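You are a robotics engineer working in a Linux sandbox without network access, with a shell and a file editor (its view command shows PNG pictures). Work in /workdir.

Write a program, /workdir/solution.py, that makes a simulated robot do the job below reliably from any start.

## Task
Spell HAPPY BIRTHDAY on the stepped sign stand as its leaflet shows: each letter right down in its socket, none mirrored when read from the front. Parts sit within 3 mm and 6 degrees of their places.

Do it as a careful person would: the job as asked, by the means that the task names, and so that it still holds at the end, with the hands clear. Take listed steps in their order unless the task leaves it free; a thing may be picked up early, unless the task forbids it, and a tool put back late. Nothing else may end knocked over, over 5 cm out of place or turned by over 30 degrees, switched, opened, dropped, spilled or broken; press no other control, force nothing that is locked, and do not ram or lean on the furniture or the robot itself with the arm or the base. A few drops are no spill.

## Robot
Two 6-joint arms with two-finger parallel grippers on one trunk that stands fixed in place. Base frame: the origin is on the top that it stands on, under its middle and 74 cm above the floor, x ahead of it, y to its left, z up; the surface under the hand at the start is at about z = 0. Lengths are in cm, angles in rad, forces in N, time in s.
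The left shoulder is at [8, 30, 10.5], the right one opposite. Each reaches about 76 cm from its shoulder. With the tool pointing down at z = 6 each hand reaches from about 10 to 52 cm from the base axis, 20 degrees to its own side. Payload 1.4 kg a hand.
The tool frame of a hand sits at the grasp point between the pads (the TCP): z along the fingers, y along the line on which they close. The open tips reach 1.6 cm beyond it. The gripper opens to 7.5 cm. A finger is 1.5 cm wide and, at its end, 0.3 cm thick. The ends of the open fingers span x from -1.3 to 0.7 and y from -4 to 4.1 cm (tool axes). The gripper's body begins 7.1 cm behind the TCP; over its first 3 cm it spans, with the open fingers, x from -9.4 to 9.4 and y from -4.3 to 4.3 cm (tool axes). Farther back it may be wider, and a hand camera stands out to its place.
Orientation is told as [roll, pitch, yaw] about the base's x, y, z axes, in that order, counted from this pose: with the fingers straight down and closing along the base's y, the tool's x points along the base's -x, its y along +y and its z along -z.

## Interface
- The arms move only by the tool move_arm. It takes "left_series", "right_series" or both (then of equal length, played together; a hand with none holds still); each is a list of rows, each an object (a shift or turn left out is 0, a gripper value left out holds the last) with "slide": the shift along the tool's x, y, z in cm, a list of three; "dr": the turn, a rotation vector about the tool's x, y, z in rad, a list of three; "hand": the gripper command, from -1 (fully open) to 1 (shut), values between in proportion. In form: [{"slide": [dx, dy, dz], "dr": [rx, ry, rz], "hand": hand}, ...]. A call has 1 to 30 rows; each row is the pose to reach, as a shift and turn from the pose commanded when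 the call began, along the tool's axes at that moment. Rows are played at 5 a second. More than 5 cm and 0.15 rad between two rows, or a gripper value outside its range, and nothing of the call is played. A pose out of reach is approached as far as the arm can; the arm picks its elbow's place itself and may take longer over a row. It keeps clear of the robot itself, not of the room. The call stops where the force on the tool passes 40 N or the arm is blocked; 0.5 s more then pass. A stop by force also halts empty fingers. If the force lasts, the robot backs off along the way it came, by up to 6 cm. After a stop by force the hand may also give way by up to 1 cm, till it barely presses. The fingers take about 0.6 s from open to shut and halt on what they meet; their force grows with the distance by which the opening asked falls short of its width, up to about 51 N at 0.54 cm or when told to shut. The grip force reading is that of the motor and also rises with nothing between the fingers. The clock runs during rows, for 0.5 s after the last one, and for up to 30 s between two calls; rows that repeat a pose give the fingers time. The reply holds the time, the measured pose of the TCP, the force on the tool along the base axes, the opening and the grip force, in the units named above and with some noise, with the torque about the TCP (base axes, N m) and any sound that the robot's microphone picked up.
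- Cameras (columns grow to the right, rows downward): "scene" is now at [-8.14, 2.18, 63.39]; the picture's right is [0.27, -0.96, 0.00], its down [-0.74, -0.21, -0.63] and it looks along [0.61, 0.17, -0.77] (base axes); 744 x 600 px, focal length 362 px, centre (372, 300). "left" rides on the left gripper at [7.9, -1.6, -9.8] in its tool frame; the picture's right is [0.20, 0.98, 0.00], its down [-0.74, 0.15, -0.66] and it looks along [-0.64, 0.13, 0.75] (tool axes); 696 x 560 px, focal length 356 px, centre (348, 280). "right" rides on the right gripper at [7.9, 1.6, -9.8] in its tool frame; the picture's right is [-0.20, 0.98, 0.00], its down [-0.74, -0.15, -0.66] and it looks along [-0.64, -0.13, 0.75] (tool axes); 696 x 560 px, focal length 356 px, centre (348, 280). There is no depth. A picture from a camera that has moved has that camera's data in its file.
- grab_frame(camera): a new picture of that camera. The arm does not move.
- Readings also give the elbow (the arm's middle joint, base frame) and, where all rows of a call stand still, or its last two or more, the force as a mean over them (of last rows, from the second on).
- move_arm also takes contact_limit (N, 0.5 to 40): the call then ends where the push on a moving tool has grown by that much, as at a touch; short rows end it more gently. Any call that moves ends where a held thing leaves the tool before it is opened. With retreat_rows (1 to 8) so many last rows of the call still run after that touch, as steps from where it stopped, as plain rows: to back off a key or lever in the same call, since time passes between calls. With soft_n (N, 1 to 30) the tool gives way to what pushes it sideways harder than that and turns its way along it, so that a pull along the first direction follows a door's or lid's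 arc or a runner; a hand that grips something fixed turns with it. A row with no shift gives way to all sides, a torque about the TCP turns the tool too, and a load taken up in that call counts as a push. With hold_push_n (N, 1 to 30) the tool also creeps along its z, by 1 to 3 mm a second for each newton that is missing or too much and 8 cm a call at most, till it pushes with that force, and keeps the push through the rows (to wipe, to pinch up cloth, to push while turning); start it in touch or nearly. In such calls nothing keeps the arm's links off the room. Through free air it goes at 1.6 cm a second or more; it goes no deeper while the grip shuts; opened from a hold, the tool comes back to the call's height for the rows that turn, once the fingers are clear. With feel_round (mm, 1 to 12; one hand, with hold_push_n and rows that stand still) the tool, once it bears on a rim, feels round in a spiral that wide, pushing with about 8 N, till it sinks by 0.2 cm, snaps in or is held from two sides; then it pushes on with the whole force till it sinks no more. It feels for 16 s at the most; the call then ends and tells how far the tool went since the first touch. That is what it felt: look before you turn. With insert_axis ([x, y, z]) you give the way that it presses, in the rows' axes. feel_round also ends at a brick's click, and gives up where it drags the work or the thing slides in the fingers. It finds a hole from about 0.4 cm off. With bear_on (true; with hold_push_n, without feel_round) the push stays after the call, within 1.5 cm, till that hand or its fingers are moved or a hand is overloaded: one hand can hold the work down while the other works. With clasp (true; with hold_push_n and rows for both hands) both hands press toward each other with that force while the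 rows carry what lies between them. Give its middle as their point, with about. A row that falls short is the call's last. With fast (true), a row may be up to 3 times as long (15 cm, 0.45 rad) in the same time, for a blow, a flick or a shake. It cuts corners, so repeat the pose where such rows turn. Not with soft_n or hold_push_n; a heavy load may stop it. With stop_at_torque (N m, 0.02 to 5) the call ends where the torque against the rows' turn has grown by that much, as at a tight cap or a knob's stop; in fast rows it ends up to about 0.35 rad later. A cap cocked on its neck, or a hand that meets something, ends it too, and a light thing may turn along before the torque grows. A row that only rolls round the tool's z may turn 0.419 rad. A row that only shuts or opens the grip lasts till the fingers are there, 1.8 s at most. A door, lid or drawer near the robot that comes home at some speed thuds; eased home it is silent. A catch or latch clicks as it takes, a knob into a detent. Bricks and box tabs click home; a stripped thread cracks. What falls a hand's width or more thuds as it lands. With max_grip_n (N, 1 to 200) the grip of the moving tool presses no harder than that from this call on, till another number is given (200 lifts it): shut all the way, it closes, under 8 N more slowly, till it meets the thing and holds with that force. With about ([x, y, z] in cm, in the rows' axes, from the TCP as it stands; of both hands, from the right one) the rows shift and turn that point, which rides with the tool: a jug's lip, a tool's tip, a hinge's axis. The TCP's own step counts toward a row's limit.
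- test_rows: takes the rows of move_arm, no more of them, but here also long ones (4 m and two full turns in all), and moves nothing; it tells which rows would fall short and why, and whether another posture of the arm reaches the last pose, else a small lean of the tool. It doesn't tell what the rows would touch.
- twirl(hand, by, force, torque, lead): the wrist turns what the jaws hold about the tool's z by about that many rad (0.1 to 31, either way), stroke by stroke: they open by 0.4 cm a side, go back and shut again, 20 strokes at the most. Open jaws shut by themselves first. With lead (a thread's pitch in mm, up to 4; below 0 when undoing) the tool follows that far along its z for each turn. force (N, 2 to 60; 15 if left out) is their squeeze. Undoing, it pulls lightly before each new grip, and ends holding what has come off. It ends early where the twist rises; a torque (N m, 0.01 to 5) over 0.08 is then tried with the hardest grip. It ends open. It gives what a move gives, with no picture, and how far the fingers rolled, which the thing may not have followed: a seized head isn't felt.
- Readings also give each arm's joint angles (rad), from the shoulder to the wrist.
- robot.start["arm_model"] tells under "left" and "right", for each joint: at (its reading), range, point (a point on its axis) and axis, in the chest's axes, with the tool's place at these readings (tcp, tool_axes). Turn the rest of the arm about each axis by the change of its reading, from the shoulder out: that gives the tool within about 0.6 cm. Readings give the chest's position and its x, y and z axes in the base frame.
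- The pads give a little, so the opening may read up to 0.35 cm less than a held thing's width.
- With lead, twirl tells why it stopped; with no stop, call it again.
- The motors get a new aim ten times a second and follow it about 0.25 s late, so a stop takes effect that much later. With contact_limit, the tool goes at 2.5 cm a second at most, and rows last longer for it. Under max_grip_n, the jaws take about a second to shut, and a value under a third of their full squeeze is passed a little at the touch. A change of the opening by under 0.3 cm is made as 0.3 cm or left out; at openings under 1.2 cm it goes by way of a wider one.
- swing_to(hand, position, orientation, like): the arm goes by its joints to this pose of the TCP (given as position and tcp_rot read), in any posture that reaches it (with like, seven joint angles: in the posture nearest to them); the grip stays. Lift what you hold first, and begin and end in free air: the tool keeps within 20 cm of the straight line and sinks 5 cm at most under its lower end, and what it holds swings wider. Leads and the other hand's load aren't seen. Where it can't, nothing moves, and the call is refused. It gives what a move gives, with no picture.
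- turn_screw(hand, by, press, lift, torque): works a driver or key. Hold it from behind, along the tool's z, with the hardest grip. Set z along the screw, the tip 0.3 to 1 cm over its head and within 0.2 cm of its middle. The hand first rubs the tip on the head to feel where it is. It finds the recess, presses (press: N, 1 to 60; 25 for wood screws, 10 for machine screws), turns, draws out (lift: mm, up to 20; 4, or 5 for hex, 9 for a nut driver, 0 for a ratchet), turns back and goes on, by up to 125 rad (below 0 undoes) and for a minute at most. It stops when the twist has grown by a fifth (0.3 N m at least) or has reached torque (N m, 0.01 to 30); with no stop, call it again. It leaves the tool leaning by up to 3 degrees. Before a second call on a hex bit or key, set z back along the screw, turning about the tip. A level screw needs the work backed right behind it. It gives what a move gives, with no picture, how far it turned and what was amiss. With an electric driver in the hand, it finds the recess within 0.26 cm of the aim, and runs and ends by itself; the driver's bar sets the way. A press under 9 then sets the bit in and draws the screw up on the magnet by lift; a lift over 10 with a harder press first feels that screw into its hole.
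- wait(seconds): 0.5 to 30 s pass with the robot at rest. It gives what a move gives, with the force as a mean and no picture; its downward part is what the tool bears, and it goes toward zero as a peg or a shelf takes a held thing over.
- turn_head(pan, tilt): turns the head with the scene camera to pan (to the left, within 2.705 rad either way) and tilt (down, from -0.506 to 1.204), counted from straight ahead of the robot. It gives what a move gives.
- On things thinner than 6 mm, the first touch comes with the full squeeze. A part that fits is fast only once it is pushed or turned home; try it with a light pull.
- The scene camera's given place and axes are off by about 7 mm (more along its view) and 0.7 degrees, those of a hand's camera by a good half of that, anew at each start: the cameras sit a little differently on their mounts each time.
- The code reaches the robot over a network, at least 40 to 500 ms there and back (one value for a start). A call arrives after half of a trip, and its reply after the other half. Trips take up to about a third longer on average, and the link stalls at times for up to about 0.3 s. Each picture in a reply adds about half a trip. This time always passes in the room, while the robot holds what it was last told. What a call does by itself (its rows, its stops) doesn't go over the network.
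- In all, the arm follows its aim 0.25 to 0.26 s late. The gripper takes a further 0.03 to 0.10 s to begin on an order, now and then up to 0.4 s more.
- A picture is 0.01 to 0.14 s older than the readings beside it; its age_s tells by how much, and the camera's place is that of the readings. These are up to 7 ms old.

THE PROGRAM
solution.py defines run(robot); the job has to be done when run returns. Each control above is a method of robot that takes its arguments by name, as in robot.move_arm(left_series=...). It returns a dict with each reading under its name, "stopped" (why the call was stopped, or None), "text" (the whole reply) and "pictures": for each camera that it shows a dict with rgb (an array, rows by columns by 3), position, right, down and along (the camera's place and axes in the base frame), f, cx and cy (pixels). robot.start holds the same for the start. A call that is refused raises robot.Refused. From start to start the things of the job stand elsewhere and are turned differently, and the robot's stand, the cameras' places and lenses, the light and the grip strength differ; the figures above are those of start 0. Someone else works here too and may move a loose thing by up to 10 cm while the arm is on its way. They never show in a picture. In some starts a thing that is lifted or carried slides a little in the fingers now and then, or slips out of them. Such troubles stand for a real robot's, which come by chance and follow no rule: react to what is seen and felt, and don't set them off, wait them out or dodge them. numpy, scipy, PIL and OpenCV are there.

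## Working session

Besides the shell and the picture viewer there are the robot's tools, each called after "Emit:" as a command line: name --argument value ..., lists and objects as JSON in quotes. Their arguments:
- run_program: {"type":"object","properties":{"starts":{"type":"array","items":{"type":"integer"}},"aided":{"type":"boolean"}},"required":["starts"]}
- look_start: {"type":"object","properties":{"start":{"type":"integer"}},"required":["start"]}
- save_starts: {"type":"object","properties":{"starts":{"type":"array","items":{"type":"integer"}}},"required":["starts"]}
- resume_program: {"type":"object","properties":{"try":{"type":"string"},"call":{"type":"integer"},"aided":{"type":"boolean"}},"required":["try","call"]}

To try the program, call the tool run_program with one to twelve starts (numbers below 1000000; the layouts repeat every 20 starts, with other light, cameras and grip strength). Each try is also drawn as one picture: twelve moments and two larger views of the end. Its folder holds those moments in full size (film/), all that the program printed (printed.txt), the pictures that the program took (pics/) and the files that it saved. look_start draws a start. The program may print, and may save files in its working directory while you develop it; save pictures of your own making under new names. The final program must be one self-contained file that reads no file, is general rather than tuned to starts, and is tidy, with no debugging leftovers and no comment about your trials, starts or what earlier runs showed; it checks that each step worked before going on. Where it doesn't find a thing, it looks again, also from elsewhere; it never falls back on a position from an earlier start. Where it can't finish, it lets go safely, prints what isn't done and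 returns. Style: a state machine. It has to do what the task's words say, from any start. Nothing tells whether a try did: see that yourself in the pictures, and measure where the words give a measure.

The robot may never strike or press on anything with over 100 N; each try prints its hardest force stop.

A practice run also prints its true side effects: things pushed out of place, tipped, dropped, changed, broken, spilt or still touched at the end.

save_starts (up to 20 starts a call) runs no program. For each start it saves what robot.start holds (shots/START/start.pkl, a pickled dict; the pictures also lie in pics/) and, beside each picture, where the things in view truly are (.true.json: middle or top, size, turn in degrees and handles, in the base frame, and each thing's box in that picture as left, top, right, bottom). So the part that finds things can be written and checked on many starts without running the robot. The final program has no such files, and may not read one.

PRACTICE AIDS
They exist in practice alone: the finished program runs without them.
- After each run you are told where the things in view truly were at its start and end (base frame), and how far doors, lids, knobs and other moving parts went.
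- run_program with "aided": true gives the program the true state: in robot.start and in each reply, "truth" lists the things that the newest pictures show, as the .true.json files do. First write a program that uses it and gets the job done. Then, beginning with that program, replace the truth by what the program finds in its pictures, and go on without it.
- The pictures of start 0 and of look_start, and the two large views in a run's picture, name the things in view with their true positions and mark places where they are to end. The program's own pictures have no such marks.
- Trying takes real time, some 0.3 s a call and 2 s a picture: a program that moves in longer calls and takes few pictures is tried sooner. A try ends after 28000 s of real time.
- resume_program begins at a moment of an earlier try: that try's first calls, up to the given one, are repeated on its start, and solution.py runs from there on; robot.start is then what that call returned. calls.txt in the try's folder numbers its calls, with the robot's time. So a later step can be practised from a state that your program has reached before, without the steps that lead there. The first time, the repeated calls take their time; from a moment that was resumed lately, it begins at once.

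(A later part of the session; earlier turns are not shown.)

```bash
cd /workdir; cat src/s6_finding.py
```

```text
# ---------------------------------------------------------------- finding the things

def blobs(mask, least):
    """Pixel coordinates of each patch of the mask that has at least that many."""
    count, parts, stats, _ = cv2.connectedComponentsWithStats(mask)
    for index in range(1, count):
        left, top, width, height, area = stats[index]
        if area >= least:
            yield np.argwhere(parts[top:top + height, left:left + width] == index)[:, ::-1] + [left, top]


def find_stand(view, others=()):
    """The stand anywhere in a picture that shows it from afar, or None."""
    def fit_from(guess):
        return fit_pose(STAND, guess, [view], [3, 3, 0.5, 0.02, 0.02, 0.3], (8, 6, 4, 3, 3), others)

    fits = []
    for pixels in blobs(cv2.morphologyEx(view.mask('wood'), cv2.MORPH_OPEN, np.ones((3, 3))), 600):
        points = view.at_height(pixels, 3.5)[:, :2]
        if np.linalg.norm(np.median(points, axis=0)) > 80:
            continue
        middle, sides, angle = cv2.minAreaRect(points.astype(np.float32))
        if not 20 < max(sides) < 50:
            continue
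        yaw = math.radians(angle + (90 if sides[1] > sides[0] else 0))
        for half, back, aslant in itertools.product((0, math.pi), (-4, -2, 0, 2, 4), (-0.1, 0, 0.1)):
            fits.append(fit_from(on_table(*middle, yaw + half + aslant) @ shift(back * Y)))
    if not fits:
        return None
    rough = max(fits, key=lambda fit: fit.hits).pose
    for aside, back in itertools.product((-PITCH, -PITCH / 2, 0, PITCH / 2, PITCH), (-1.5, 0, 1.5)):
        fits.append(fit_from(on_table(*rough[:2, 3], heading(rough)) @ shift([aside, back, 0])))
    best = max(fits, key=lambda fit: fit.hits)
    return best if best.hits > 150 and best.share > 0.55 else None


def sight_stand(view, stand, others=(), search=True):
    """Fit the stand in a hand's picture, allowing for a camera that points some degrees off."""
    pivot, spread = shift(place(inverse(stand), view.eye)), np.repeat([1.5, 0.06], 3)
    best = None
    for across, down in itertools.product((0, -0.06, 0.06), repeat=2) if search else [(0, 0)]:
        guess = view.pose @ turn([down, across, 0]) @ inverse(view.pose) @ stand
        fit = fit_pose(STAND, guess, [view], spread, (24, 16, 10, 6, 4, 3, 3), others, pivot=pivot)
        best = fit if best is None or fit.hits > best.hits else best
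    return best if best.hits > 120 and best.share > 0.45 else None


def find_leaflet(views, stand):
    """The card behind the stand: the pose at which its outline has paper inside and less light outside."""
    half, _, ridge, height = LEAFLET_SIZE
    up = unit(np.array([0, ridge, height]))
    foot = np.linspace(-half, half, 40)[:, None] * X
    rise = np.linspace(1, math.hypot(ridge, height), 20)[:, None] * up
    outline = np.vstack([foot, foot + rise[-1], rise - half * X, rise + half * X])
    outward = np.repeat([-up, up, -X, X], [40, 40, 20, 20], axis=0)
    best = stand @ shift(9.2 * Y)
    for span, margin in (([10, 5, 0.2], 0.7), ([1.5, 1, 0.04], 0.3)):
        poses = np.array([best @ on_table(*step) for step in itertools.product(*np.linspace(-1, 1, 15) * np.c_[span])])
        score = np.zeros(len(poses))
        for view in views:
            sides = [np.einsum('nij,kj->nki', poses[:, :3, :3], outline + way * margin * outward) + poses[:, None, :3, 3]
                     for way in (-1, 1)]
            inner, outer = (cv2.remap(view.value, view.project(side).astype(np.float32), None, cv2.INTER_LINEAR)
                            for side in sides)
            score += (np.clip(inner - outer, -0.15, 0.15) * (outer > 0.7)).mean(1)
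        best = poses[score.argmax()]
    return best


class Patch:
    """What a view tells about one colour round a point: 1 where it is, -1 where not, 0 where hidden."""

    DENSITY = 9.0   # pixels per cm

    def __init__(self, view, kind, point, radius, others):
        self.view, self.glyph = view, LETTERS[kind].solids[0]
        self.scale = self.DENSITY * view.depth(point) / view.focal
        self.size = int(2 * radius * self.DENSITY)
        self.origin = view.project(point) - self.size / 2 / self.scale
        ticks = np.arange(self.size) / self.scale
        pixels = (np.stack(np.meshgrid(ticks, ticks), -1) + self.origin).astype(np.float32)
        own, hue, saturation = (cv2.remap(layer, pixels, None, cv2.INTER_NEAREST)
                                for layer in (view.mask(kind), view.hue, view.saturation))
        coarse = pixels[::2, ::2]
        points = view.eye + view.rays(coarse.reshape(-1, 2)) * (view.depth(point) - 1.0)
        clear = view.shows(points, others, border=0).reshape(coarse.shape[:2]).astype(np.uint8)
        clear = cv2.erode(cv2.resize(clear, own.shape, interpolation=cv2.INTER_NEAREST), np.ones((3, 3))) > 0
        coloured = (saturation > 0.4) & ((hue < 23) | (hue > 36) | (saturation > 0.72))
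        self.evidence = (clear * np.where(own > 0, 1, np.where(coloured, -0.3, -1))).astype(np.float32)

    def draw(self, pose):
        canvas = np.zeros((self.size, self.size), np.uint8)
        pieces = (self.view.project(place(pose, self.glyph.pieces)) - self.origin) * self.scale * 16
        for piece in pieces.astype(np.int32):
            cv2.fillConvexPoly(canvas, cv2.convexHull(piece), 1, cv2.LINE_8, 4)
        return canvas

    def slide(self, pose):
        """Shift a pose over the table to where its outline covers the colour best; with that cover."""
        canvas = self.draw(pose)
        left, top, width, height = cv2.boundingRect(canvas)
        if width == 0:
            return 0.0, pose
        cover = cv2.matchTemplate(self.evidence, canvas[top:top + height, left:left + width].astype(np.float32), cv2.TM_CCORR)
        _, best, _, corner = cv2.minMaxLoc(cover)
        middle = place(pose, 3 * Z)
        moved = self.view.at_height(self.view.project(middle) + np.subtract(corner, (left, top)) / self.scale, middle[2])
        return best, shift(moved - middle) @ pose

    def overlap(self, pose):
        """Agreement of the glyph's outline with the colour (0 to 1), and the share of it that is in sight."""
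        canvas = self.draw(pose)
        inside, near = canvas > 0, cv2.dilate(canvas, np.ones((11, 11))) > 0
        core = cv2.erode(canvas, np.ones((3, 3))) > 0
        both = (inside & (self.evidence > 0)).sum()
        wrong = -self.evidence[core & (self.evidence < 0)].sum() + (near & ~inside & (self.evidence > 0)).sum()
        return both / max(both + wrong, 1), (self.evidence[inside] != 0).sum() / max(inside.sum(), 1)


@dataclass(eq=False)
class Letter(Body):
    kind: str = ''
    quality: float = 0.0    # how well it fitted the picture, 0 to 1
    lead: float = 0.0       # by how much better than when turned round
    range: float = 99.0     # how far off the camera was

    @property
    def upright(self):
        return self.pose[2, 2] > 0.97

    def resting(self):
        """The pose, made exactly upright and level with the table if it nearly is."""
        return on_table(*self.pose[:2, 3], heading(self.pose)) if self.upright and self.pose[2, 3] < 0.6 else self.pose


def judge(view, kind, guess, others, spread=(1, 1, 0.15, 0.008, 0.008, 0.3), reaches=(8, 5, 3, 3)):
    """Fit a letter from a guess at its pose, and tell how well it fits. The spread is in the table's axes."""
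    level = shift(place(guess, 2.5 * Z))
    shape, own = LETTERS[kind], inverse(guess) @ level
    fit = fit_pose(shape, guess, [view], spread, reaches, others, [kind], pivot=own)
    letter = Letter(shape, fit.pose, kind)
    overlap, in_sight = Patch(view, kind, letter.middle, 4.5, others).overlap(fit.pose)
    letter.range = float(np.linalg.norm(letter.middle - view.eye))
    letter.quality = overlap * (0.5 + 0.5 * fit.share) * min(1, in_sight / 0.6)
    return letter


def match_letter(view, kind, pixels, others, rests):
    """The letter that explains a patch of colour best, among the given ways of resting on the table."""
    height = np.mean([place(rest, 3 * Z)[2] for rest in rests])
    point = view.at_height(pixels.mean(0), height)
    extent = np.ptp(pixels, axis=0).max() * view.depth(point) / view.focal
    patch = Patch(view, kind, point, np.clip(extent / 2 + 2.5, 5, 8), others)
    tries = []
    for rest, yaw in itertools.product(rests, np.arange(0, 2 * math.pi, math.pi / 12)):
        pose = turn(yaw * Z) @ rest
        tries.append(patch.slide(shift((point - place(pose, 3 * Z)) * [1, 1, 0]) @ pose))
    found = []
    for _, pose in sorted(tries, key=lambda each: -each[0]):
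        if all(difference(kind, pose, other.pose)[1] > 0.4 for other in found):
            found.append(judge(view, kind, pose, others))
        if len(found) == 3:
            break
    best = max(found, key=lambda letter: letter.quality)
    if kind in ONE_WAY:
        found.append(judge(view, kind, patch.slide(best.pose @ turn(math.pi * Z))[1], others))
        best = max(found, key=lambda letter: letter.quality)
    rivals = [letter.quality for letter in found if difference(kind, letter.pose, best.pose)[1] > 0.8]
    best.lead = best.quality - max(rivals, default=0)
    return best


def likenesses(kind, pose):
    """The poses in which a letter looks the same as in this one."""
    return [pose] if kind in ONE_WAY else [pose, pose @ turn(math.pi * Z)]


def difference(kind, pose, other):
    """Distance of the middles and angle between two poses of a letter."""
    middle = shift(2.5 * Z)
    return min((gap(like @ middle, other @ middle) for like in likenesses(kind, pose)), key=lambda pair: pair[1])


def find_hold(view, letter, tool, hold, others):
    """Where the tool holds a letter now, given where it held it before; with the quality of the fit."""
    def fit_from(guess, spread, reaches):
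        fit = fit_pose(letter.shape, tool @ inverse(guess), [view], spread, reaches, others, pivot=guess)
        return inverse(fit.pose) @ tool, patch.overlap(fit.pose)[0] * (0.5 + 0.5 * fit.share)

    patch = Patch(view, letter.kind, place(tool, 0.8 * Z), 5.5, others)
    kept = fit_from(hold, [0.12, 0.2, 0.12, 0.03, 0.015, 0.03], (6, 4, 3, 3))
    slid = [fit_from(hold @ turn(lean * Y) @ shift([x, 0, z]), [0.4, 0.05, 0.4, 0.01, 0.1, 0.01], (12, 8, 5, 3, 3))
            for x, z, lean in itertools.product((-0.4, 0.4), (-1.0, -0.4, 0.3), (-0.25, 0, 0.25))]
    best = max(slid, key=lambda each: each[1])
    note('  hold', kept[1], twist_between(hold, kept[0]), best[1], twist_between(hold, best[0])[::2])
    return best if best[1] > kept[1] + 0.08 else kept


def colour_patches(view, known, fixtures):
    """Kind and pixels of each patch of a letter's colour and size that no known letter explains."""
    taken = np.zeros(view.hue.shape, np.uint8)
    for letter in known:
        if view.depth(letter.middle) > 4:
            for piece in view.project(place(letter.pose, letter.shape.solids[0].pieces)).astype(np.int32):
                cv2.fillConvexPoly(taken, cv2.convexHull(piece), 1)
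    free = 1 - cv2.dilate(taken, np.ones((5, 5)))
    for kind in LETTERS:
        for pixels in blobs(view.mask(kind) & free, 40):
            point = view.at_height(pixels.mean(0), 2.5)
            area = len(pixels) * (view.depth(point) / view.focal) ** 2
            if not (2.0 < area < 45 and np.linalg.norm(point - view.eye) < 85 and view.shows(point[None], fixtures)[0]):
                continue
            glow = np.median((view.saturation + 0.25 * view.value)[pixels[:, 1], pixels[:, 0]])
            if kind not in 'ID' or (kind == 'I') == (glow > 0.95):
                yield kind, pixels
```

```bash
cd /workdir; cat src/s7_planning.py
```

```text
# ---------------------------------------------------------------- planning

HEAD_POLE = Body(Shape([box([-12, -8, 0], [8, 8, 70])]), np.eye(4))
# The strips beside the work and behind it, in the stand's frame, are left to whatever else is kept there.
OUTSKIRTS = Shape([box([43, 9, 0], [90, 40, 28]), box([-90, 9, 0], [-46, 40, 28])])
LETTER_HEIGHT = HIGH + STROKE
LETTER_BALLS = np.array([(x, y, z, 0) for x in (-1.6, 0, 1.6) for y in (-1, 0, 1) for z in (0, 1)]
                        + [(x, 0, z, 0.7) for x in (-0.8, 0.8) for z in (1.7, 3, 4.4)])
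SIGHT_LINE = turn(0.4 * X)      # from a hand's camera to the middle of the picture above the fingers
PARKED = np.array([-1.0, -0.35, 0.95, 1.35, math.pi / 2, 0.0])
DETOUR = 2.0                    # cost of setting a letter down and taking it anew


@dataclass(eq=False)
class Grip:
    """A way of holding a letter."""
    hold: np.ndarray        # pose of the tool in the letter's frame
    width: float            # of the letter between the pads
    cost: float

    @property
    def wide(self):
        """Opening with which the fingers come down round the letter."""
        return round(self.width + 1.7, 1)

    @property
    def loose(self):
        """Opening with which they let it go."""
        return round(self.width + 1.0, 1)


def make_grip(height, yaw, lean, depth, width, cost):
    """The camera's side is lower by lean, and the letter's axis crosses the pads at that depth beyond the TCP."""
    hold = shift(height * Z) @ turn(yaw * Z) @ turn(-lean * Y) @ DOWN @ shift([0.3 - 0.3 * depth, 0, -depth])
    return Grip(hold, width, cost)


FACE_GRIPS = [make_grip(height, yaw, lean, 0, 2 * HALF_THICK, 0.3 * (height > 3.5) + 2.5 * (lean - 0.2) ** 2)
              for height in (3.4, 3.9) for yaw in (0, math.pi) for lean in np.radians([-20, -10, 0, 10, 20, 28, 36])]
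# By the ends of the foot, with the lowest corner of the pads just off the table.
FOOT_GRIPS = [make_grip(0.25 + 0.4 * math.cos(lean) + max(0.56 * math.sin(lean), -1.04 * math.sin(lean)), yaw, lean, 1.2,
                        2 * FOOT[0], 1.0 + 2.5 * (lean - 0.1) ** 2)
              for yaw in (-math.pi / 2, math.pi / 2) for lean in np.radians([-28, -14, 0, 14, 26, 36])]


@dataclass
class Station:
    """Poses of the tool from a letter, or its place, up to the gate in free air."""
    way: list
    cost: float

    @property
    def gate(self):
        return self.way[-1]


@dataclass
class Errand:
    """One letter taken by one arm to a seat, or to a spot on the table if seat is None."""
    letter: Letter
    arm: Arm
    grip: Grip
    target: np.ndarray      # pose of the letter in the stand's frame
    seat: int
    cost: float


class Room:
    """What is known to stand on the table, and where the arms can go among it."""

    def __init__(self, arms):
        self.arms = arms
        self.stand = Body(STAND, np.eye(4))
        self.leaflet = Body(LEAFLET, np.eye(4))
        self.loose = []         # letters that are not in their sockets and not in a hand
        self.seated = {}        # the others, by the number of their seat
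        self.failures = Counter()   # by arm and grip, since the last success
        self.random = np.random.default_rng(0)

    def set_stand(self, pose):
        pose = on_table(*pose[:2, 3], heading(pose))
        for letter in self.seated.values():
            letter.pose = pose @ inverse(self.stand.pose) @ letter.pose
        self.stand.pose = pose

    def seat(self, number):
        return self.stand.pose @ SEATS[number][1]

    def bodies(self, but=None):
        return [body for body in (self.stand, self.leaflet, *self.seated.values(), *self.loose) if body is not but]

    def missing(self):
        kinds = [kind for number, (kind, _) in enumerate(SEATS) if number not in self.seated]
        for letter in self.loose:
            if letter.kind in kinds:
                kinds.remove(letter.kind)
        return kinds

    def clearance(self, arm, postures, opening, hold=None, but=None, floor=0.0):
        """Free space round the arm, and round a letter held in that way, for each posture."""
        tools, points = arm.frames(np.reshape(postures, (-1, 6)))
        balls = hand_balls(arm.side, round(opening, 1))
        if hold is not None:
            balls = np.vstack([balls, np.column_stack([place(inverse(hold), LETTER_BALLS[:, :3]), LETTER_BALLS[:, 3]])])
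        links, link_radii = link_balls(points)
        hand = np.einsum('nij,kj->nki', tools[:, :3, :3], balls[:, :3]) + tools[:, None, :3, 3]
        centres, radii = np.concatenate([hand, links], 1), np.concatenate([balls[:, 3], link_radii])
        free = centres[..., 2] - radii
        free[:, :len(balls)] -= floor
        obstacles = [(HEAD_POLE, 0), (Body(OUTSKIRTS, self.stand.pose), 0)]
        obstacles += [(body, 1.2 if body is self.leaflet else 0.007 * getattr(body, 'range', 0)) for body in self.bodies(but)]
        for body, doubt in obstacles:
            near = np.linalg.norm(centres - body.middle, axis=2) - radii < body.shape.radius + 6
            if near.any():
                free[near] = np.minimum(free[near], body.distance(centres[near]) - radii[near.nonzero()[1]] - doubt)
        least = free.min(1)
        trunk = np.concatenate([links[:, :5], points[:, :1] * [1, 1, 0.4]], 1)
        least = np.minimum(least, (np.linalg.norm(hand[:, :, None] - trunk[:, None], axis=3).min(2) - balls[:, 3]).min(1) - 5.5)
        for other in self.arms:
            if other is not arm:
                tool, joints = other.frames(other.posture if floor else PARKED)
                theirs = np.vstack([link_balls(joints)[0], place(tool, np.array([[0, 0, -2], [-7, 0, -8], [7, 0, -10], [-4, 0, -12]]))])
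                apart = np.linalg.norm(centres[:, :, None] - theirs, axis=3) - np.minimum(5.5 + 0.5 * np.arange(len(theirs)), 8)
                least = np.minimum(least, (apart.min(2) - radii).min(1))
        return least

    def station(self, arm, pose, grip, opening, but=None, least=0.08):
        """The way between free air and a letter at that pose, held by that grip; None if there is none."""
        way = arm.way_up(pose @ grip.hold)
        if len(way) < 4:
            return None
        postures = np.array([arm.aim(tool) for tool in way])
        if abs(np.diff(postures, axis=0)).max() > 0.5:
            return None
        tight = min(self.clearance(arm, postures[:-1], width, but=but).min() for width in (grip.width, opening))
        if tight < least or self.clearance(arm, postures[-1], opening, grip.hold, but)[0] < least + 0.4:
            return None
        leans = [gap(way[0], way[-1])[1], 10 * gap(pose @ grip.hold, way[1])[1]]
        return Station(way, 2 * max(0.7 - tight, 0) + 3 * max(0.25 - leeway(postures[0]), 0) + sum(leans) + len(RISES) - len(way)
                       + self.failures[arm, grip])

    def pickups(self, letter, grips):
        """Each arm and grip by which a letter can be taken where it is, cheapest first."""
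        stations = [(arm, grip, self.station(arm, letter.pose, grip, grip.wide, letter))
                    for arm, grip in itertools.product(self.arms, grips)]
        return sorted(((arm, grip, grip.cost + station.cost) for arm, grip, station in stations if station),
                      key=lambda each: each[2])

    def deliveries(self, letter, number):
        """Each way of putting a letter into a seat, wherever it comes from."""
        errands = []
        for arm, grip, target in itertools.product(self.arms, FACE_GRIPS, likenesses(letter.kind, SEATS[number][1])):
            station = self.station(arm, self.stand.pose @ target, grip, grip.loose, letter)
            if station:
                hidden = number - 1 in self.seated and SEATS[number - 1][1][2, 3] == target[2, 3] and (target @ grip.hold)[0, 0] < 0
                errands.append(Errand(letter, arm, grip, target, number, grip.cost + 1.5 * station.cost + 0.4 * hidden))
        return sorted(errands, key=lambda errand: errand.cost)

    def spots(self, letter, rests, count):
        """Poses on free parts of the table, in the stand's frame, in which a letter could be left."""
        others = np.array([other.middle[:2] for other in self.loose if other is not letter] + [[6, 30], [6, -30], [0, 0]])
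        spacing = np.append(np.full(len(others) - 3, 7.0), [15, 15, 15])
        for _ in range(count):
            x, y, yaw = self.random.uniform([-34, -25, 0], [34, 4, 2 * math.pi])
            spot = on_table(x, y, yaw) @ rests[self.random.integers(len(rests))]
            middle = place(self.stand.pose @ spot, letter.shape.middle)
            if (y < -11 or abs(x) > 23) and (np.linalg.norm(others - middle[:2], axis=1) > spacing).all():
                yield spot

    def relay(self, letter, pickups, rests, onward=None):
        """An errand to a spot on the table; onward tells the cost of going on from a pose, or None if it can't."""
        errands = []
        for spot in self.spots(letter, rests, 600):
            pose = self.stand.pose @ spot
            stations = ((arm, grip, cost, self.station(arm, pose, grip, grip.loose, letter)) for arm, grip, cost in pickups[:12])
            arm, grip, cost, station = next((each for each in stations if each[3]), [None] * 4)
            further = station and (onward(pose) if onward else 0.0)
            if further is not None:
                errands.append(Errand(letter, arm, grip, spot, None, cost + station.cost + further))
            if len(errands) == 8:
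                break
        return min(errands, key=lambda errand: errand.cost, default=None)

    def plan(self, letter, number):
        """The first errand on a letter's way to its seat, or None."""
        def onward(pose):
            for errand in deliveries[:16]:
                station = self.station(errand.arm, pose, errand.grip, errand.grip.wide, letter, least=0.6)
                if station:
                    return errand.cost + station.cost
            return None

        deliveries = self.deliveries(letter, number)
        if not deliveries:
            return None
        pickups = self.pickups(letter, FACE_GRIPS + FOOT_GRIPS)
        errands = [replace(errand, cost=errand.cost + cost - grip.cost)
                   for errand in deliveries for arm, grip, cost in pickups if errand.arm is arm and errand.grip is grip]
        best = min(errands, key=lambda errand: errand.cost, default=None)
        if best is None or best.cost > deliveries[0].cost + DETOUR:
            relay = self.relay(letter, pickups, [np.eye(4)], onward)
            if relay and (best is None or relay.cost + DETOUR < best.cost):
                return replace(relay, cost=relay.cost + DETOUR)
        return best

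    def route(self, arm, goal, opening, hold=None):
        """Postures to sweep through, on a way to the goal that keeps clear of everything and above the letters."""
        start = arm.command
        ends = arm.frames(np.array([start, goal]))[0][:, :3, 3]
        room = self.clearance(arm, [start, goal], opening, hold, floor=LETTER_HEIGHT)

        def is_free(way, wanted):
            for first, second in zip(way, way[1:]):
                postures = np.linspace(first, second, int(abs(second - first).max() / 0.035) + 3)
                away = np.linalg.norm(arm.frames(postures)[0][:, None, :3, 3] - ends, axis=2)
                needed = np.minimum(wanted, (room - 0.1 + 0.15 * np.maximum(away - 1, 0)).min(1))
                if (self.clearance(arm, postures, opening, hold, floor=LETTER_HEIGHT) < needed).any():
                    return False
            return True

        lifts = [np.array([0, -back, fold, 0, 0, 0]) for back, fold in ((0.12, 0), (0.25, 0), (0.4, 0.15), (0.7, 0.3))]
        detours = [[]] + [[(start + goal) / 2 + 1.3 * lift] for lift in lifts[:2]]
        detours += [[start + first, goal + second] for first, second in itertools.product(lifts, repeat=2)]
        for _ in range(120):
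            parts = np.sort(self.random.random(2))
            detours.append([start + part * (goal - start) + self.random.normal([0, -0.35, 0, 0, 0, 0], 0.3) for part in parts])
        for wanted in (2.0, 1.0):
            for detour in detours:
                detour = [np.clip(via, LOWEST + 0.1, HIGHEST - 0.1) for via in detour]
                if is_free([start, *detour, goal], wanted):
                    return [*detour, goal]
        raise Halted('no free way')

    def viewpoints(self, arm, target, distances, least=3.0, slants=(0.3, 0.6, 0.9)):
        """Postures, with that much free space round the arm, in which its camera looks at the target."""
        postures, back = [], inverse(arm.mount @ SIGHT_LINE)
        for bearing, slant, roll in itertools.product(np.arange(12) * math.pi / 6, slants, np.arange(8) * math.pi / 4):
            sight = shift(target) @ turn(bearing * Z) @ turn((math.pi - slant) * X) @ turn(roll * Z)
            postures += [arm.aim(sight @ shift(-distance * Z) @ back, 0.12) for distance in distances]
        postures = np.array([posture for posture in postures if posture is not None]).reshape(-1, 6)
        if len(postures):
            postures = postures[arm.frames(postures)[0][:, 2, 3] > 6 + least]
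        return postures[self.clearance(arm, postures, FULL_OPENING) > least] if len(postures) else postures
```

```bash
cd /workdir; cat src/s8_job.py; cat dev/dbg.py dev/main.py dev/build.py dev/lg.py
```

```text
# ---------------------------------------------------------------- the job

GOOD = 0.75         # quality from which a letter counts as recognised
SURE = 0.15         # lead from which it is known which side of it is the front
SUNK = 0.25         # a letter that stands less high than this over its seat is in its socket
PRESS = 1.0         # how far below the seat the soft arm is sent, to press a letter home
PATIENCE = 30       # errands and setbacks allowed for each letter
# Places round the stand, in its frame, at which the hands look for letters.
SEARCH_SPOTS = ((-28, -12), (-30, 4), (-14, -22), (28, -12), (30, 6), (0, -16), (14, -22), (-38, -20), (-40, -4),
                (40, -8), (0, 0), (-14, 8), (14, 8), (0, -30), (30, -26), (-28, -30), (-34, 16), (34, 18))


class Job:
    """The state machine. Each state is a method that returns the next state, or None at the end."""

    def __init__(self, robot):
        self.robot = robot
        self.arms = [Arm(robot, side) for side in SIDES]
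        self.room = Room(self.arms)
        self.head_grey = table_colour(np.asarray(robot.start['pictures']['scene']['rgb'])[250:500, 150:600])
        self.head_error = np.eye(4)
        self.hints = []             # kind and place of what may be a letter
        self.search_due = True
        self.errand = None
        self.held = None            # the grip, as measured, while a letter is in the hand
        self.patience, self.record = PATIENCE, 0

    def run(self):
        state = self.prepare
        while state:
            try:
                state = state()
            except Halted as trouble:
                note('halted in', state.__name__, trouble)
                self.setback()
                state = self.recover
            if self.patience <= 0 and state:
                state = self.give_up

    # ------------------------------------------------------------ moving and looking

    def setback(self):
        self.patience -= 2
        if self.errand:
            self.room.failures[self.errand.arm, self.errand.grip] += 1

    def holds(self, arm):
        return self.held is not None and self.errand.arm is arm

    def travel(self, arm, posture, opening=None):
        """Bring an arm to a posture through free air, with the other one out of the way."""
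        self.park(*(other for other in self.arms if other is not arm))
        self.follow(arm, posture, opening)

    def park(self, *arms):
        for arm in arms:
            if abs(arm.posture - PARKED).max() > 0.1:
                self.follow(arm, PARKED)

    def follow(self, arm, posture, opening=None):
        if not arm.in_step:
            arm.get_in_step()
        for via in self.room.route(arm, posture, max(opening or 0, arm.opening), self.held.hold if self.holds(arm) else None):
            arm.sweep(via, opening)

    def look_from_head(self):
        picture = self.robot.grab_frame(camera='scene')['pictures']['scene']
        pose = from_axes([picture['right'], picture['down'], picture['along']], picture['position'])
        return View(picture, self.head_grey, pose @ self.head_error, [body for arm in self.arms for body in arm.bodies()])

    def look_at(self, target, distances, rate, **options):
        """Take a picture of a point from the place that is rated lowest; None if there is no such place."""
        choices = []
        for arm in self.arms:
            for posture in self.room.viewpoints(arm, target, distances, **options):
                eye = arm.camera(posture)[:3, 3]
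                if all(body.cast(eye, target[None])[0] > 1 - 3 / np.linalg.norm(target - eye) for body in self.room.bodies()):
                    choices.append((0.15 * np.linalg.norm(posture - arm.posture) + rate(unit(eye - target)), arm, posture))
        for _, arm, posture in sorted(choices, key=lambda choice: choice[0])[:3]:
            try:
                self.travel(arm, posture, FULL_OPENING)
            except Halted:
                continue
            return arm.look()
        return None

    def look_at_hold(self):
        """Take a picture with the hand that holds a letter, and measure how it holds it."""
        arm, letter = self.errand.arm, self.errand.letter
        view = arm.look()
        hold, _ = find_hold(view, letter, arm.tool(), self.held.hold, self.room.bodies())
        self.held = replace(self.held, hold=hold)
        letter.pose = arm.tool() @ inverse(hold)
        view.screens.append(letter)
        return view

    def stand_in(self, view, number):
        """The pose of the stand by a picture from close above one of its sockets."""
        room = self.room
        return fit_pose(STAND, room.stand.pose, [view], [0.3, 0.3, 0.3, 0.004, 0.004, 0.01], (8, 6, 4, 4),
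                        room.bodies(but=room.stand), pivot=SEATS[number][1]).pose

    def observe(self, view):
        """Bring the list of loose letters up to date with a picture."""
        room = self.room
        for letter in list(room.loose):
            others, glyph = room.bodies(but=letter), letter.shape.solids[0]
            marks = place(letter.pose, np.insert(glyph.segments.mean(1), 1, 0, axis=1))
            if view.shows(np.vstack([marks, place(letter.pose, glyph.bounds.corners)]), others).mean() < 0.6:
                continue
            again = judge(view, letter.kind, letter.resting(), others)
            if letter.kind in ONE_WAY and letter.lead < 2 * SURE and letter.upright:
                turned = judge(view, letter.kind, letter.resting() @ turn(math.pi * Z), others)
                letter.lead += again.quality - turned.quality
                if letter.lead < 0:
                    again, letter.pose, letter.lead = turned, turned.pose, -letter.lead
            if again.quality > 0.65:
                if again.range < 1.3 * letter.range or difference(letter.kind, again.pose, letter.pose)[0] > 0.025 * again.range:
                    letter.pose, letter.range, letter.quality = again.pose, again.range, again.quality
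            elif again.quality < 0.45 and again.range < 85:
                note('gone', letter.kind, letter.middle, again.quality, again.range)
                room.loose.remove(letter)
                self.search_due = True
        known = [body for body in room.bodies() + view.screens if isinstance(body, Letter)]
        for kind, pixels in colour_patches(view, known, [room.stand, room.leaflet]):
            letter = match_letter(view, kind, pixels, room.bodies(), [np.eye(4)])
            if letter.quality > GOOD:
                room.loose = [other for other in room.loose if np.linalg.norm(other.middle - letter.middle) > 2] + [letter]
            elif letter.quality > 0.3:
                self.hints.append((kind, letter.middle))

    def check_seat(self, view, number, stand):
        """Whether a picture shows the letter right down in that seat; if not, it counts as loose again."""
        room = self.room
        letter = room.seated[number]
        seat, others = stand @ inverse(room.stand.pose) @ letter.pose, room.bodies(but=letter)
        tries = [judge(view, letter.kind, shift(rise * Z) @ seat, others, (0.08, 0.08, 0.4, 0.03, 0.03, 0.03)) for rise in (0, 0.7)]
        seen = max(tries, key=lambda each: each.quality)
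        error = twist_between(seat, seen.pose)
        note('  seat', number, letter.kind, [round(float(t.quality), 2) for t in tries], error)
        if seen.quality > 0.55 and error[2] < SUNK and np.linalg.norm(error[3:]) < 0.1:
            return True
        del room.seated[number]
        if seen.quality > 0.55:
            seen.lead = letter.lead
            room.loose.append(seen)
        self.hints.append((letter.kind, letter.middle))
        return False

    def next_seat(self):
        return next((number for number in range(len(SEATS)) if number not in self.room.seated), None)

    # ------------------------------------------------------------ states

    def prepare(self):
        """Draw both arms back, and find the stand and its leaflet from the head."""
        for arm in self.arms:
            arm.get_in_step()
            arm.sweep(np.append(arm.posture[0], PARKED[1:]), FULL_OPENING)
            arm.sweep(PARKED)
        view = self.look_from_head()
        fit = find_stand(view)
        self.room.set_stand(fit.pose)
        self.room.leaflet.pose = find_leaflet([view], self.room.stand.pose)
        return self.calibrate

    def calibrate(self):
        """Look at the stand with each hand from many sides, to learn where the hands truly are."""
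        room, shots = self.room, []
        for arm in self.arms:
            postures = np.vstack([room.viewpoints(arm, place(room.stand.pose, np.array([aside, 0, 4])), (26, 34), 5)
                                  for aside in (-5, 5)])
            chosen = [postures[np.linalg.norm(postures - np.median(postures, axis=0), axis=1).argmin()]]
            while len(chosen) < 8:
                chosen.append(postures[np.linalg.norm(postures[:, None] - chosen, axis=2).min(1).argmax()])
            while chosen:
                posture = chosen.pop(int(np.linalg.norm(chosen - arm.posture, axis=1).argmin()))
                try:
                    self.travel(arm, posture)
                except Halted:
                    continue
                view = arm.look()
                shots.append((arm, arm.posture, view))
            arm.grey = np.median([view.grey for each, _, view in shots if each is arm], axis=0)
        self.park(*self.arms)
        for search in (True, False):
            sightings = []
            for arm, posture, view in shots:
                view.pose = arm.camera(posture)
                fit = sight_stand(view, room.stand.pose, search=search)
                if fit:
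                    sightings.append(Sighting(arm, posture, view, fit))
            stand, misfits = calibrate(sightings, room.stand.pose)
            if misfits.max() > 3:
                sightings = [each for each, misfit in zip(sightings, misfits) if misfit <= 3]
                stand, misfits = calibrate(sightings, stand)
            room.set_stand(stand)
        note('calibration', len(shots), len(sightings), misfits.max())
        head = self.look_from_head()
        pose = room.stand.pose @ inverse(find_stand(head).pose) @ head.pose
        self.head_error, head.pose = self.head_error @ inverse(head.pose) @ pose, pose
        room.leaflet.pose = find_leaflet([head], room.stand.pose)
        self.observe(head)
        return self.search

    def search(self):
        """Look for the letters that are not accounted for: from the head, at likely places, then all round."""
        room, tried = self.room, []
        if room.missing():
            self.park(*self.arms)
            self.observe(self.look_from_head())
        spots = [place(room.stand.pose, np.array([x, y, 2.5])) for x, y in SEARCH_SPOTS]
        while room.missing() and spots:
            self.hints = [(kind, point) for kind, point in self.hints if kind in room.missing()
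                          and sum(np.linalg.norm(point - other) < 5 for other in tried) < 3]
            point, distances = (self.hints.pop()[1], (22, 28)) if self.hints else (spots.pop(0), (34,))
            side = unit(room.random.normal(size=3) * [1, 1, 0])
            view = self.look_at(point, distances, lambda way: -0.3 * way @ side)
            tried.append(point)
            if view:
                self.observe(view)
        note('search', room.missing(), len(room.loose), len(tried))
        self.hints, self.search_due = [], False
        return self.choose

    def choose(self):
        """Plan for the next letter in the leaflet's order."""
        room, number = self.room, self.next_seat()
        self.errand = None
        self.patience -= 1
        if number is None:
            return self.review
        if number > self.record:
            self.patience, self.record = PATIENCE, number
            room.failures.clear()
        letters = [letter for letter in room.loose if letter.kind == SEATS[number][0]]
        if self.search_due or not letters:
            self.patience -= 0 if self.search_due else 10
            return self.search
        errands = [errand for errand in (room.plan(letter, number) for letter in letters) if errand]
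        if not errands:
            raise Halted('no way to bring the letter to its seat')
        self.errand = min(errands, key=lambda errand: errand.cost)
        letter = self.errand.letter
        note('errand', number, letter.kind, self.errand.arm.side, (FACE_GRIPS + FOOT_GRIPS).index(self.errand.grip), self.errand.seat, self.errand.cost, letter.lead)
        return self.inspect if letter.kind in ONE_WAY and letter.lead < SURE else self.pick

    def inspect(self):
        """Look a letter in the face, to tell its front from its back."""
        letter = self.errand.letter
        view = self.look_at(letter.middle, (20, 26), lambda way: -2 * abs(way @ letter.pose[:3, 1]))
        if view:
            self.observe(view)
        letter.lead += SURE / 2
        return self.choose

    def pick(self):
        """Take the letter, if it still is where it was seen."""
        room, errand = self.room, self.errand
        arm, letter, grip = errand.arm, errand.letter, errand.grip
        planned = letter.pose
        self.travel(arm, arm.aim(arm.way_up(planned @ grip.hold)[-1]), grip.wide)
        self.observe(arm.look())
        station = room.station(arm, letter.pose, grip, grip.wide, letter, least=-0.05)
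        if letter not in room.loose or not station or max(np.divide(gap(planned, letter.pose), (1.5, 0.2))) > 1:
            note('pick: changed', letter in room.loose, bool(station), gap(planned, letter.pose))
            return self.choose
        arm.glide(*station.way[:3:-1], step=1.3)
        arm.settle(station.way[3], 0.25)
        arm.glide(*station.way[2:0:-1], step=1.3)
        arm.settle(station.way[0], 0.15)
        seen = judge(arm.look(), letter.kind, letter.resting(), room.bodies(but=letter))
        hold = inverse(seen.pose if seen.quality > 0.5 else letter.pose) @ arm.tool()
        note('  at', seen.quality, twist_between(grip.hold, hold))
        arm.set_opening(0, 5)
        room.loose.remove(letter)
        if not 0.6 * grip.width < arm.opening < grip.width + 0.4:
            raise Halted('the fingers missed the letter')
        self.held = replace(grip, hold=hold)
        arm.rise()
        return self.carry

    def carry(self):
        """Bring the letter to the gate above its place, and see that the place is as expected."""
        room, errand = self.room, self.errand
        arm, letter = errand.arm, errand.letter
        for _ in range(3):
            station = room.station(arm, room.stand.pose @ errand.target, self.held, self.held.loose, least=-0.1)
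            if not station:
                break
            if max(np.divide(gap(arm.tool(), station.gate), (1.5, 0.15))) > 1:
                self.travel(arm, arm.aim(station.gate))
            view = self.look_at_hold()
            self.observe(view)
            station = room.station(arm, room.stand.pose @ errand.target, self.held, self.held.loose, least=-0.1)
            if station and max(np.divide(gap(arm.tool(), station.gate), (1.5, 0.15))) < 1:
                arm.glide(*station.way[:1:-1], step=1.3)
                arm.settle(station.way[1], 0.2)
                return self.set_down if errand.seat is None else self.insert
        return self.divert

    def divert(self):
        """Find a spot on the table for a letter that cannot go where it was meant to."""
        self.setback()
        errand = self.room.relay(self.errand.letter, [(self.errand.arm, self.held, 0)], [np.eye(4)])
        note('divert', bool(errand))
        if errand is None:
            raise Halted('no spot for the letter')
        self.errand = errand
        return self.carry

    def insert(self):
        """Line the letter up with its socket by sight and press it in; feel for the socket if it doesn't sink."""
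        errand = self.errand
        arm = errand.arm

        def height():
            return (inverse(seat) @ arm.tool() @ inverse(self.held.hold))[2, 3]

        def over(rise):
            tool = arm.ease(shift(rise * Z) @ seat @ self.held.hold, 0.08, about=3.4)
            if tool is None:
                raise Halted('the seat is out of reach')
            return tool

        seat = self.stand_in(self.look_at_hold(), errand.seat) @ errand.target
        arm.settle(over(SOCKET[2] + 0.35), 0.07)
        before = twist_between(seat, arm.tool() @ inverse(self.held.hold))
        arm.glide(over(-PRESS), step=0.2)
        note('  push', before, twist_between(seat, arm.tool() @ inverse(self.held.hold)))
        if height() > SUNK - 0.1:
            arm.relax()
            arm.feel_in()
            note('  felt', twist_between(seat, arm.tool() @ inverse(self.held.hold)))
        if height() > SUNK - 0.1:
            seat = self.stand_in(self.look_at_hold(), errand.seat) @ errand.target
            note('  seen', twist_between(seat, arm.tool() @ inverse(self.held.hold)))
        if height() < SUNK:
            return self.let_go
        arm.rise()
        self.setback()
        return self.carry if self.room.failures[arm, errand.grip] < 2 else self.divert

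    def set_down(self):
        """Lower the letter until it stands on the table."""
        arm = self.errand.arm
        self.look_at_hold()
        tool = self.room.stand.pose @ self.errand.target @ self.held.hold
        arm.glide(shift(-0.45 * Z) @ tool, step=0.25)
        return self.let_go

    def let_go(self):
        """Open the fingers, draw them off upward, and see how the letter stands."""
        room, errand = self.room, self.errand
        arm, letter = errand.arm, errand.letter
        arm.relax()
        arm.set_opening(self.held.loose, 4)
        self.held = None
        letter.pose, letter.range = room.stand.pose @ errand.target, 20.0
        if errand.seat is None:
            room.loose.append(letter)
        else:
            room.seated[errand.seat] = letter
        arm.rise()
        view = arm.look()
        if errand.seat is not None and not self.check_seat(view, errand.seat, self.stand_in(view, errand.seat)):
            self.setback()
        self.observe(view)
        return self.choose

    def recover(self):
        """After a move that failed: get the hand free, and see whether it still holds its letter."""
        room, errand = self.room, self.errand
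        if errand:
            arm = errand.arm
            if self.held and arm.opening < 0.6 * self.held.width:
                self.held = None
            if not self.held and errand.letter not in room.bodies():
                self.hints.append((errand.letter.kind, arm.tool()[:3, 3] * [1, 1, 0] + 1.5 * Z))
                self.search_due = True
            if room.clearance(arm, arm.posture, arm.opening, self.held and self.held.hold, floor=LETTER_HEIGHT)[0] < 0.3:
                if not self.held:
                    arm.set_opening(max(arm.opening, errand.grip.loose))
                arm.rise()
        return self.carry if self.held else self.choose

    def review(self):
        """Read the sign from the front: each letter down in its socket, and the right way round."""
        room = self.room
        for aside in (-8, 8):
            view = self.look_at(place(room.stand.pose, np.array([aside, 0, 6])), (24, 28, 32),
                                lambda way: 3 * way @ room.stand.pose[:3, 1], slants=(0.7, 0.9, 1.1))
            for number in [number for number in room.seated if view and SEATS[number][1][0, 3] * aside >= 0]:
                self.check_seat(view, number, self.stand_in(view, number))
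        return self.finish if self.next_seat() is None else self.choose

    def finish(self):
        self.park(*self.arms)
        print('HAPPY BIRTHDAY stands on the sign.')
        return None

    def give_up(self):
        print('not done')
        return None


def note(*words):
    pass

import pickle, time, traceback
np.set_printoptions(precision=3, suppress=True, linewidth=200)
LOG = []
class Tap:
    def __init__(s, robot):
        s.r = robot; s.start = robot.start; s.Refused = robot.Refused; s.n = 0; s.truth = None; s.last = robot.start
    def __getattr__(s, name):
        f = getattr(s.r, name)
        def g(**kw):
            r = f(**kw); s.n += 1
            if r.get('truth'): s.truth = r['truth']
            if name != 'grab_frame': s.last = r
            if r['stopped'] or any('out of reach' in k for k in r): note('STOP', name, r['stopped'], [(k, r[k]) for k in r if 'out of reach' in k])
            return r
        return g
TAP = [None]
def note(*words):
    print('[%d]' % TAP[0].n, *[round(float(w), 3) if isinstance(w, (float, np.floating)) else w for w in words])
_make = Arm.make_view
def make_view(self, picture):
    v = _make(self, picture); job = JOB[0]
    LOG.append(dict(n=TAP[0].n, side=self.side, pic={k: (cv2.imencode('.png', x, [cv2.IMWRITE_PNG_COMPRESSION, 1])[1] if k == 'rgb' else x) for k, x in picture.items()}, grey=self.grey, errors=self.errors, posture=self.posture, opening=self.opening,
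                    stand=job.room.stand.pose, leaflet=job.room.leaflet.pose, seated=list(job.room.seated), loose=[(l.kind, l.pose) for l in job.room.loose], hold=job.held and job.held.hold, state=STATE[0] or state_name(),
                    errand=job.errand and (job.errand.letter.kind, job.errand.arm.side, job.errand.grip.hold, job.errand.target, job.errand.seat, job.errand.letter.pose), truth=TAP[0].truth))
    return v
Arm.make_view = make_view
def state_name():
    import sys
    f = sys._getframe(); names = []
    while f: names.append(f.f_code.co_name); f = f.f_back
    return names[names.index('run') - 1]
JOB = [None]; STATE = ['']
def debug_run(robot, cls):
    TAP[0] = Tap(robot); job = JOB[0] = cls(TAP[0])
    try:
        job.run()
    except Exception:
        print(traceback.format_exc())
    pickle.dump(LOG, open('log.pkl', 'wb'))
    print('calls', TAP[0].n, 'pictures', len(LOG), 'cpu', round(time.process_time()))

def run(robot):
    debug_run(robot, Job)
import glob,sys
src=''.join(open(f).read() for f in sorted(glob.glob('/workdir/src/s[0-9]*.py')))
open('/workdir/dev/sol.py','w').write(src)
if len(sys.argv)>1:
    extra=''.join(open('/workdir/dev/'+f).read() for f in sys.argv[1:] if f!='final')
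    open('/workdir/solution.py','w').write(src+extra)
import pickle,glob,types,sys
from sol import *
import sol
from off import draw,crop,tpose
np.set_printoptions(precision=3,suppress=True,linewidth=200)
ST0=pickle.load(open('../shots/0/start.pkl','rb'))
def loadlog(run):
    L=pickle.load(open(glob.glob('../runs/%s/log.pkl'%run)[0],'rb')); return L
def viewof(l):
    a=Arm(types.SimpleNamespace(start=ST0),l['side']); a.set_errors(l['errors']); a.grey=l['grey']; a.opening=l['opening']
    pic=dict(l['pic']); pic['rgb']=cv2.imdecode(pic['rgb'],1)
    v=a.make_view(pic); return a,v
def wire(im,view,body,col=(255,255,0),k=3):
    for s in body.shape.solids:
        if hasattr(s,'corners'):
            p=view.project(place(body.pose,s.corners)); h=cv2.convexHull(((p+0.5)*k).astype(np.int32)); cv2.polylines(im,[h],True,col,1,cv2.LINE_AA)
def resid(l,v,S,pose,held,roi=(140,0,490,300),k=4,reach=5):
    im=cv2.imdecode(l['pic']['rgb'],1)[:,:,::-1]; x0,y0,x1,y1=roi
    c=cv2.resize(im[y0:y1,x0:x1],None,fx=k,fy=k,interpolation=cv2.INTER_CUBIC)
    P,uv,n,_=v.find_edges(Body(S,pose),held,reach,None); e=v.edge_errors(pose,np.eye(4),P,uv,n)[0]
    for q,ee,nn in zip(v.project(place(pose,P)),e,n):
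        p=((q+0.5)-[x0,y0])*k-0.5; cv2.circle(c,tuple((p*16).astype(int)),20,(0,0,255),-1,cv2.LINE_AA,4); cv2.line(c,tuple((p*16).astype(int)),tuple(((p-ee*nn*20)*16).astype(int)),(255,0,0),1,cv2.LINE_AA,4)
    return c
```

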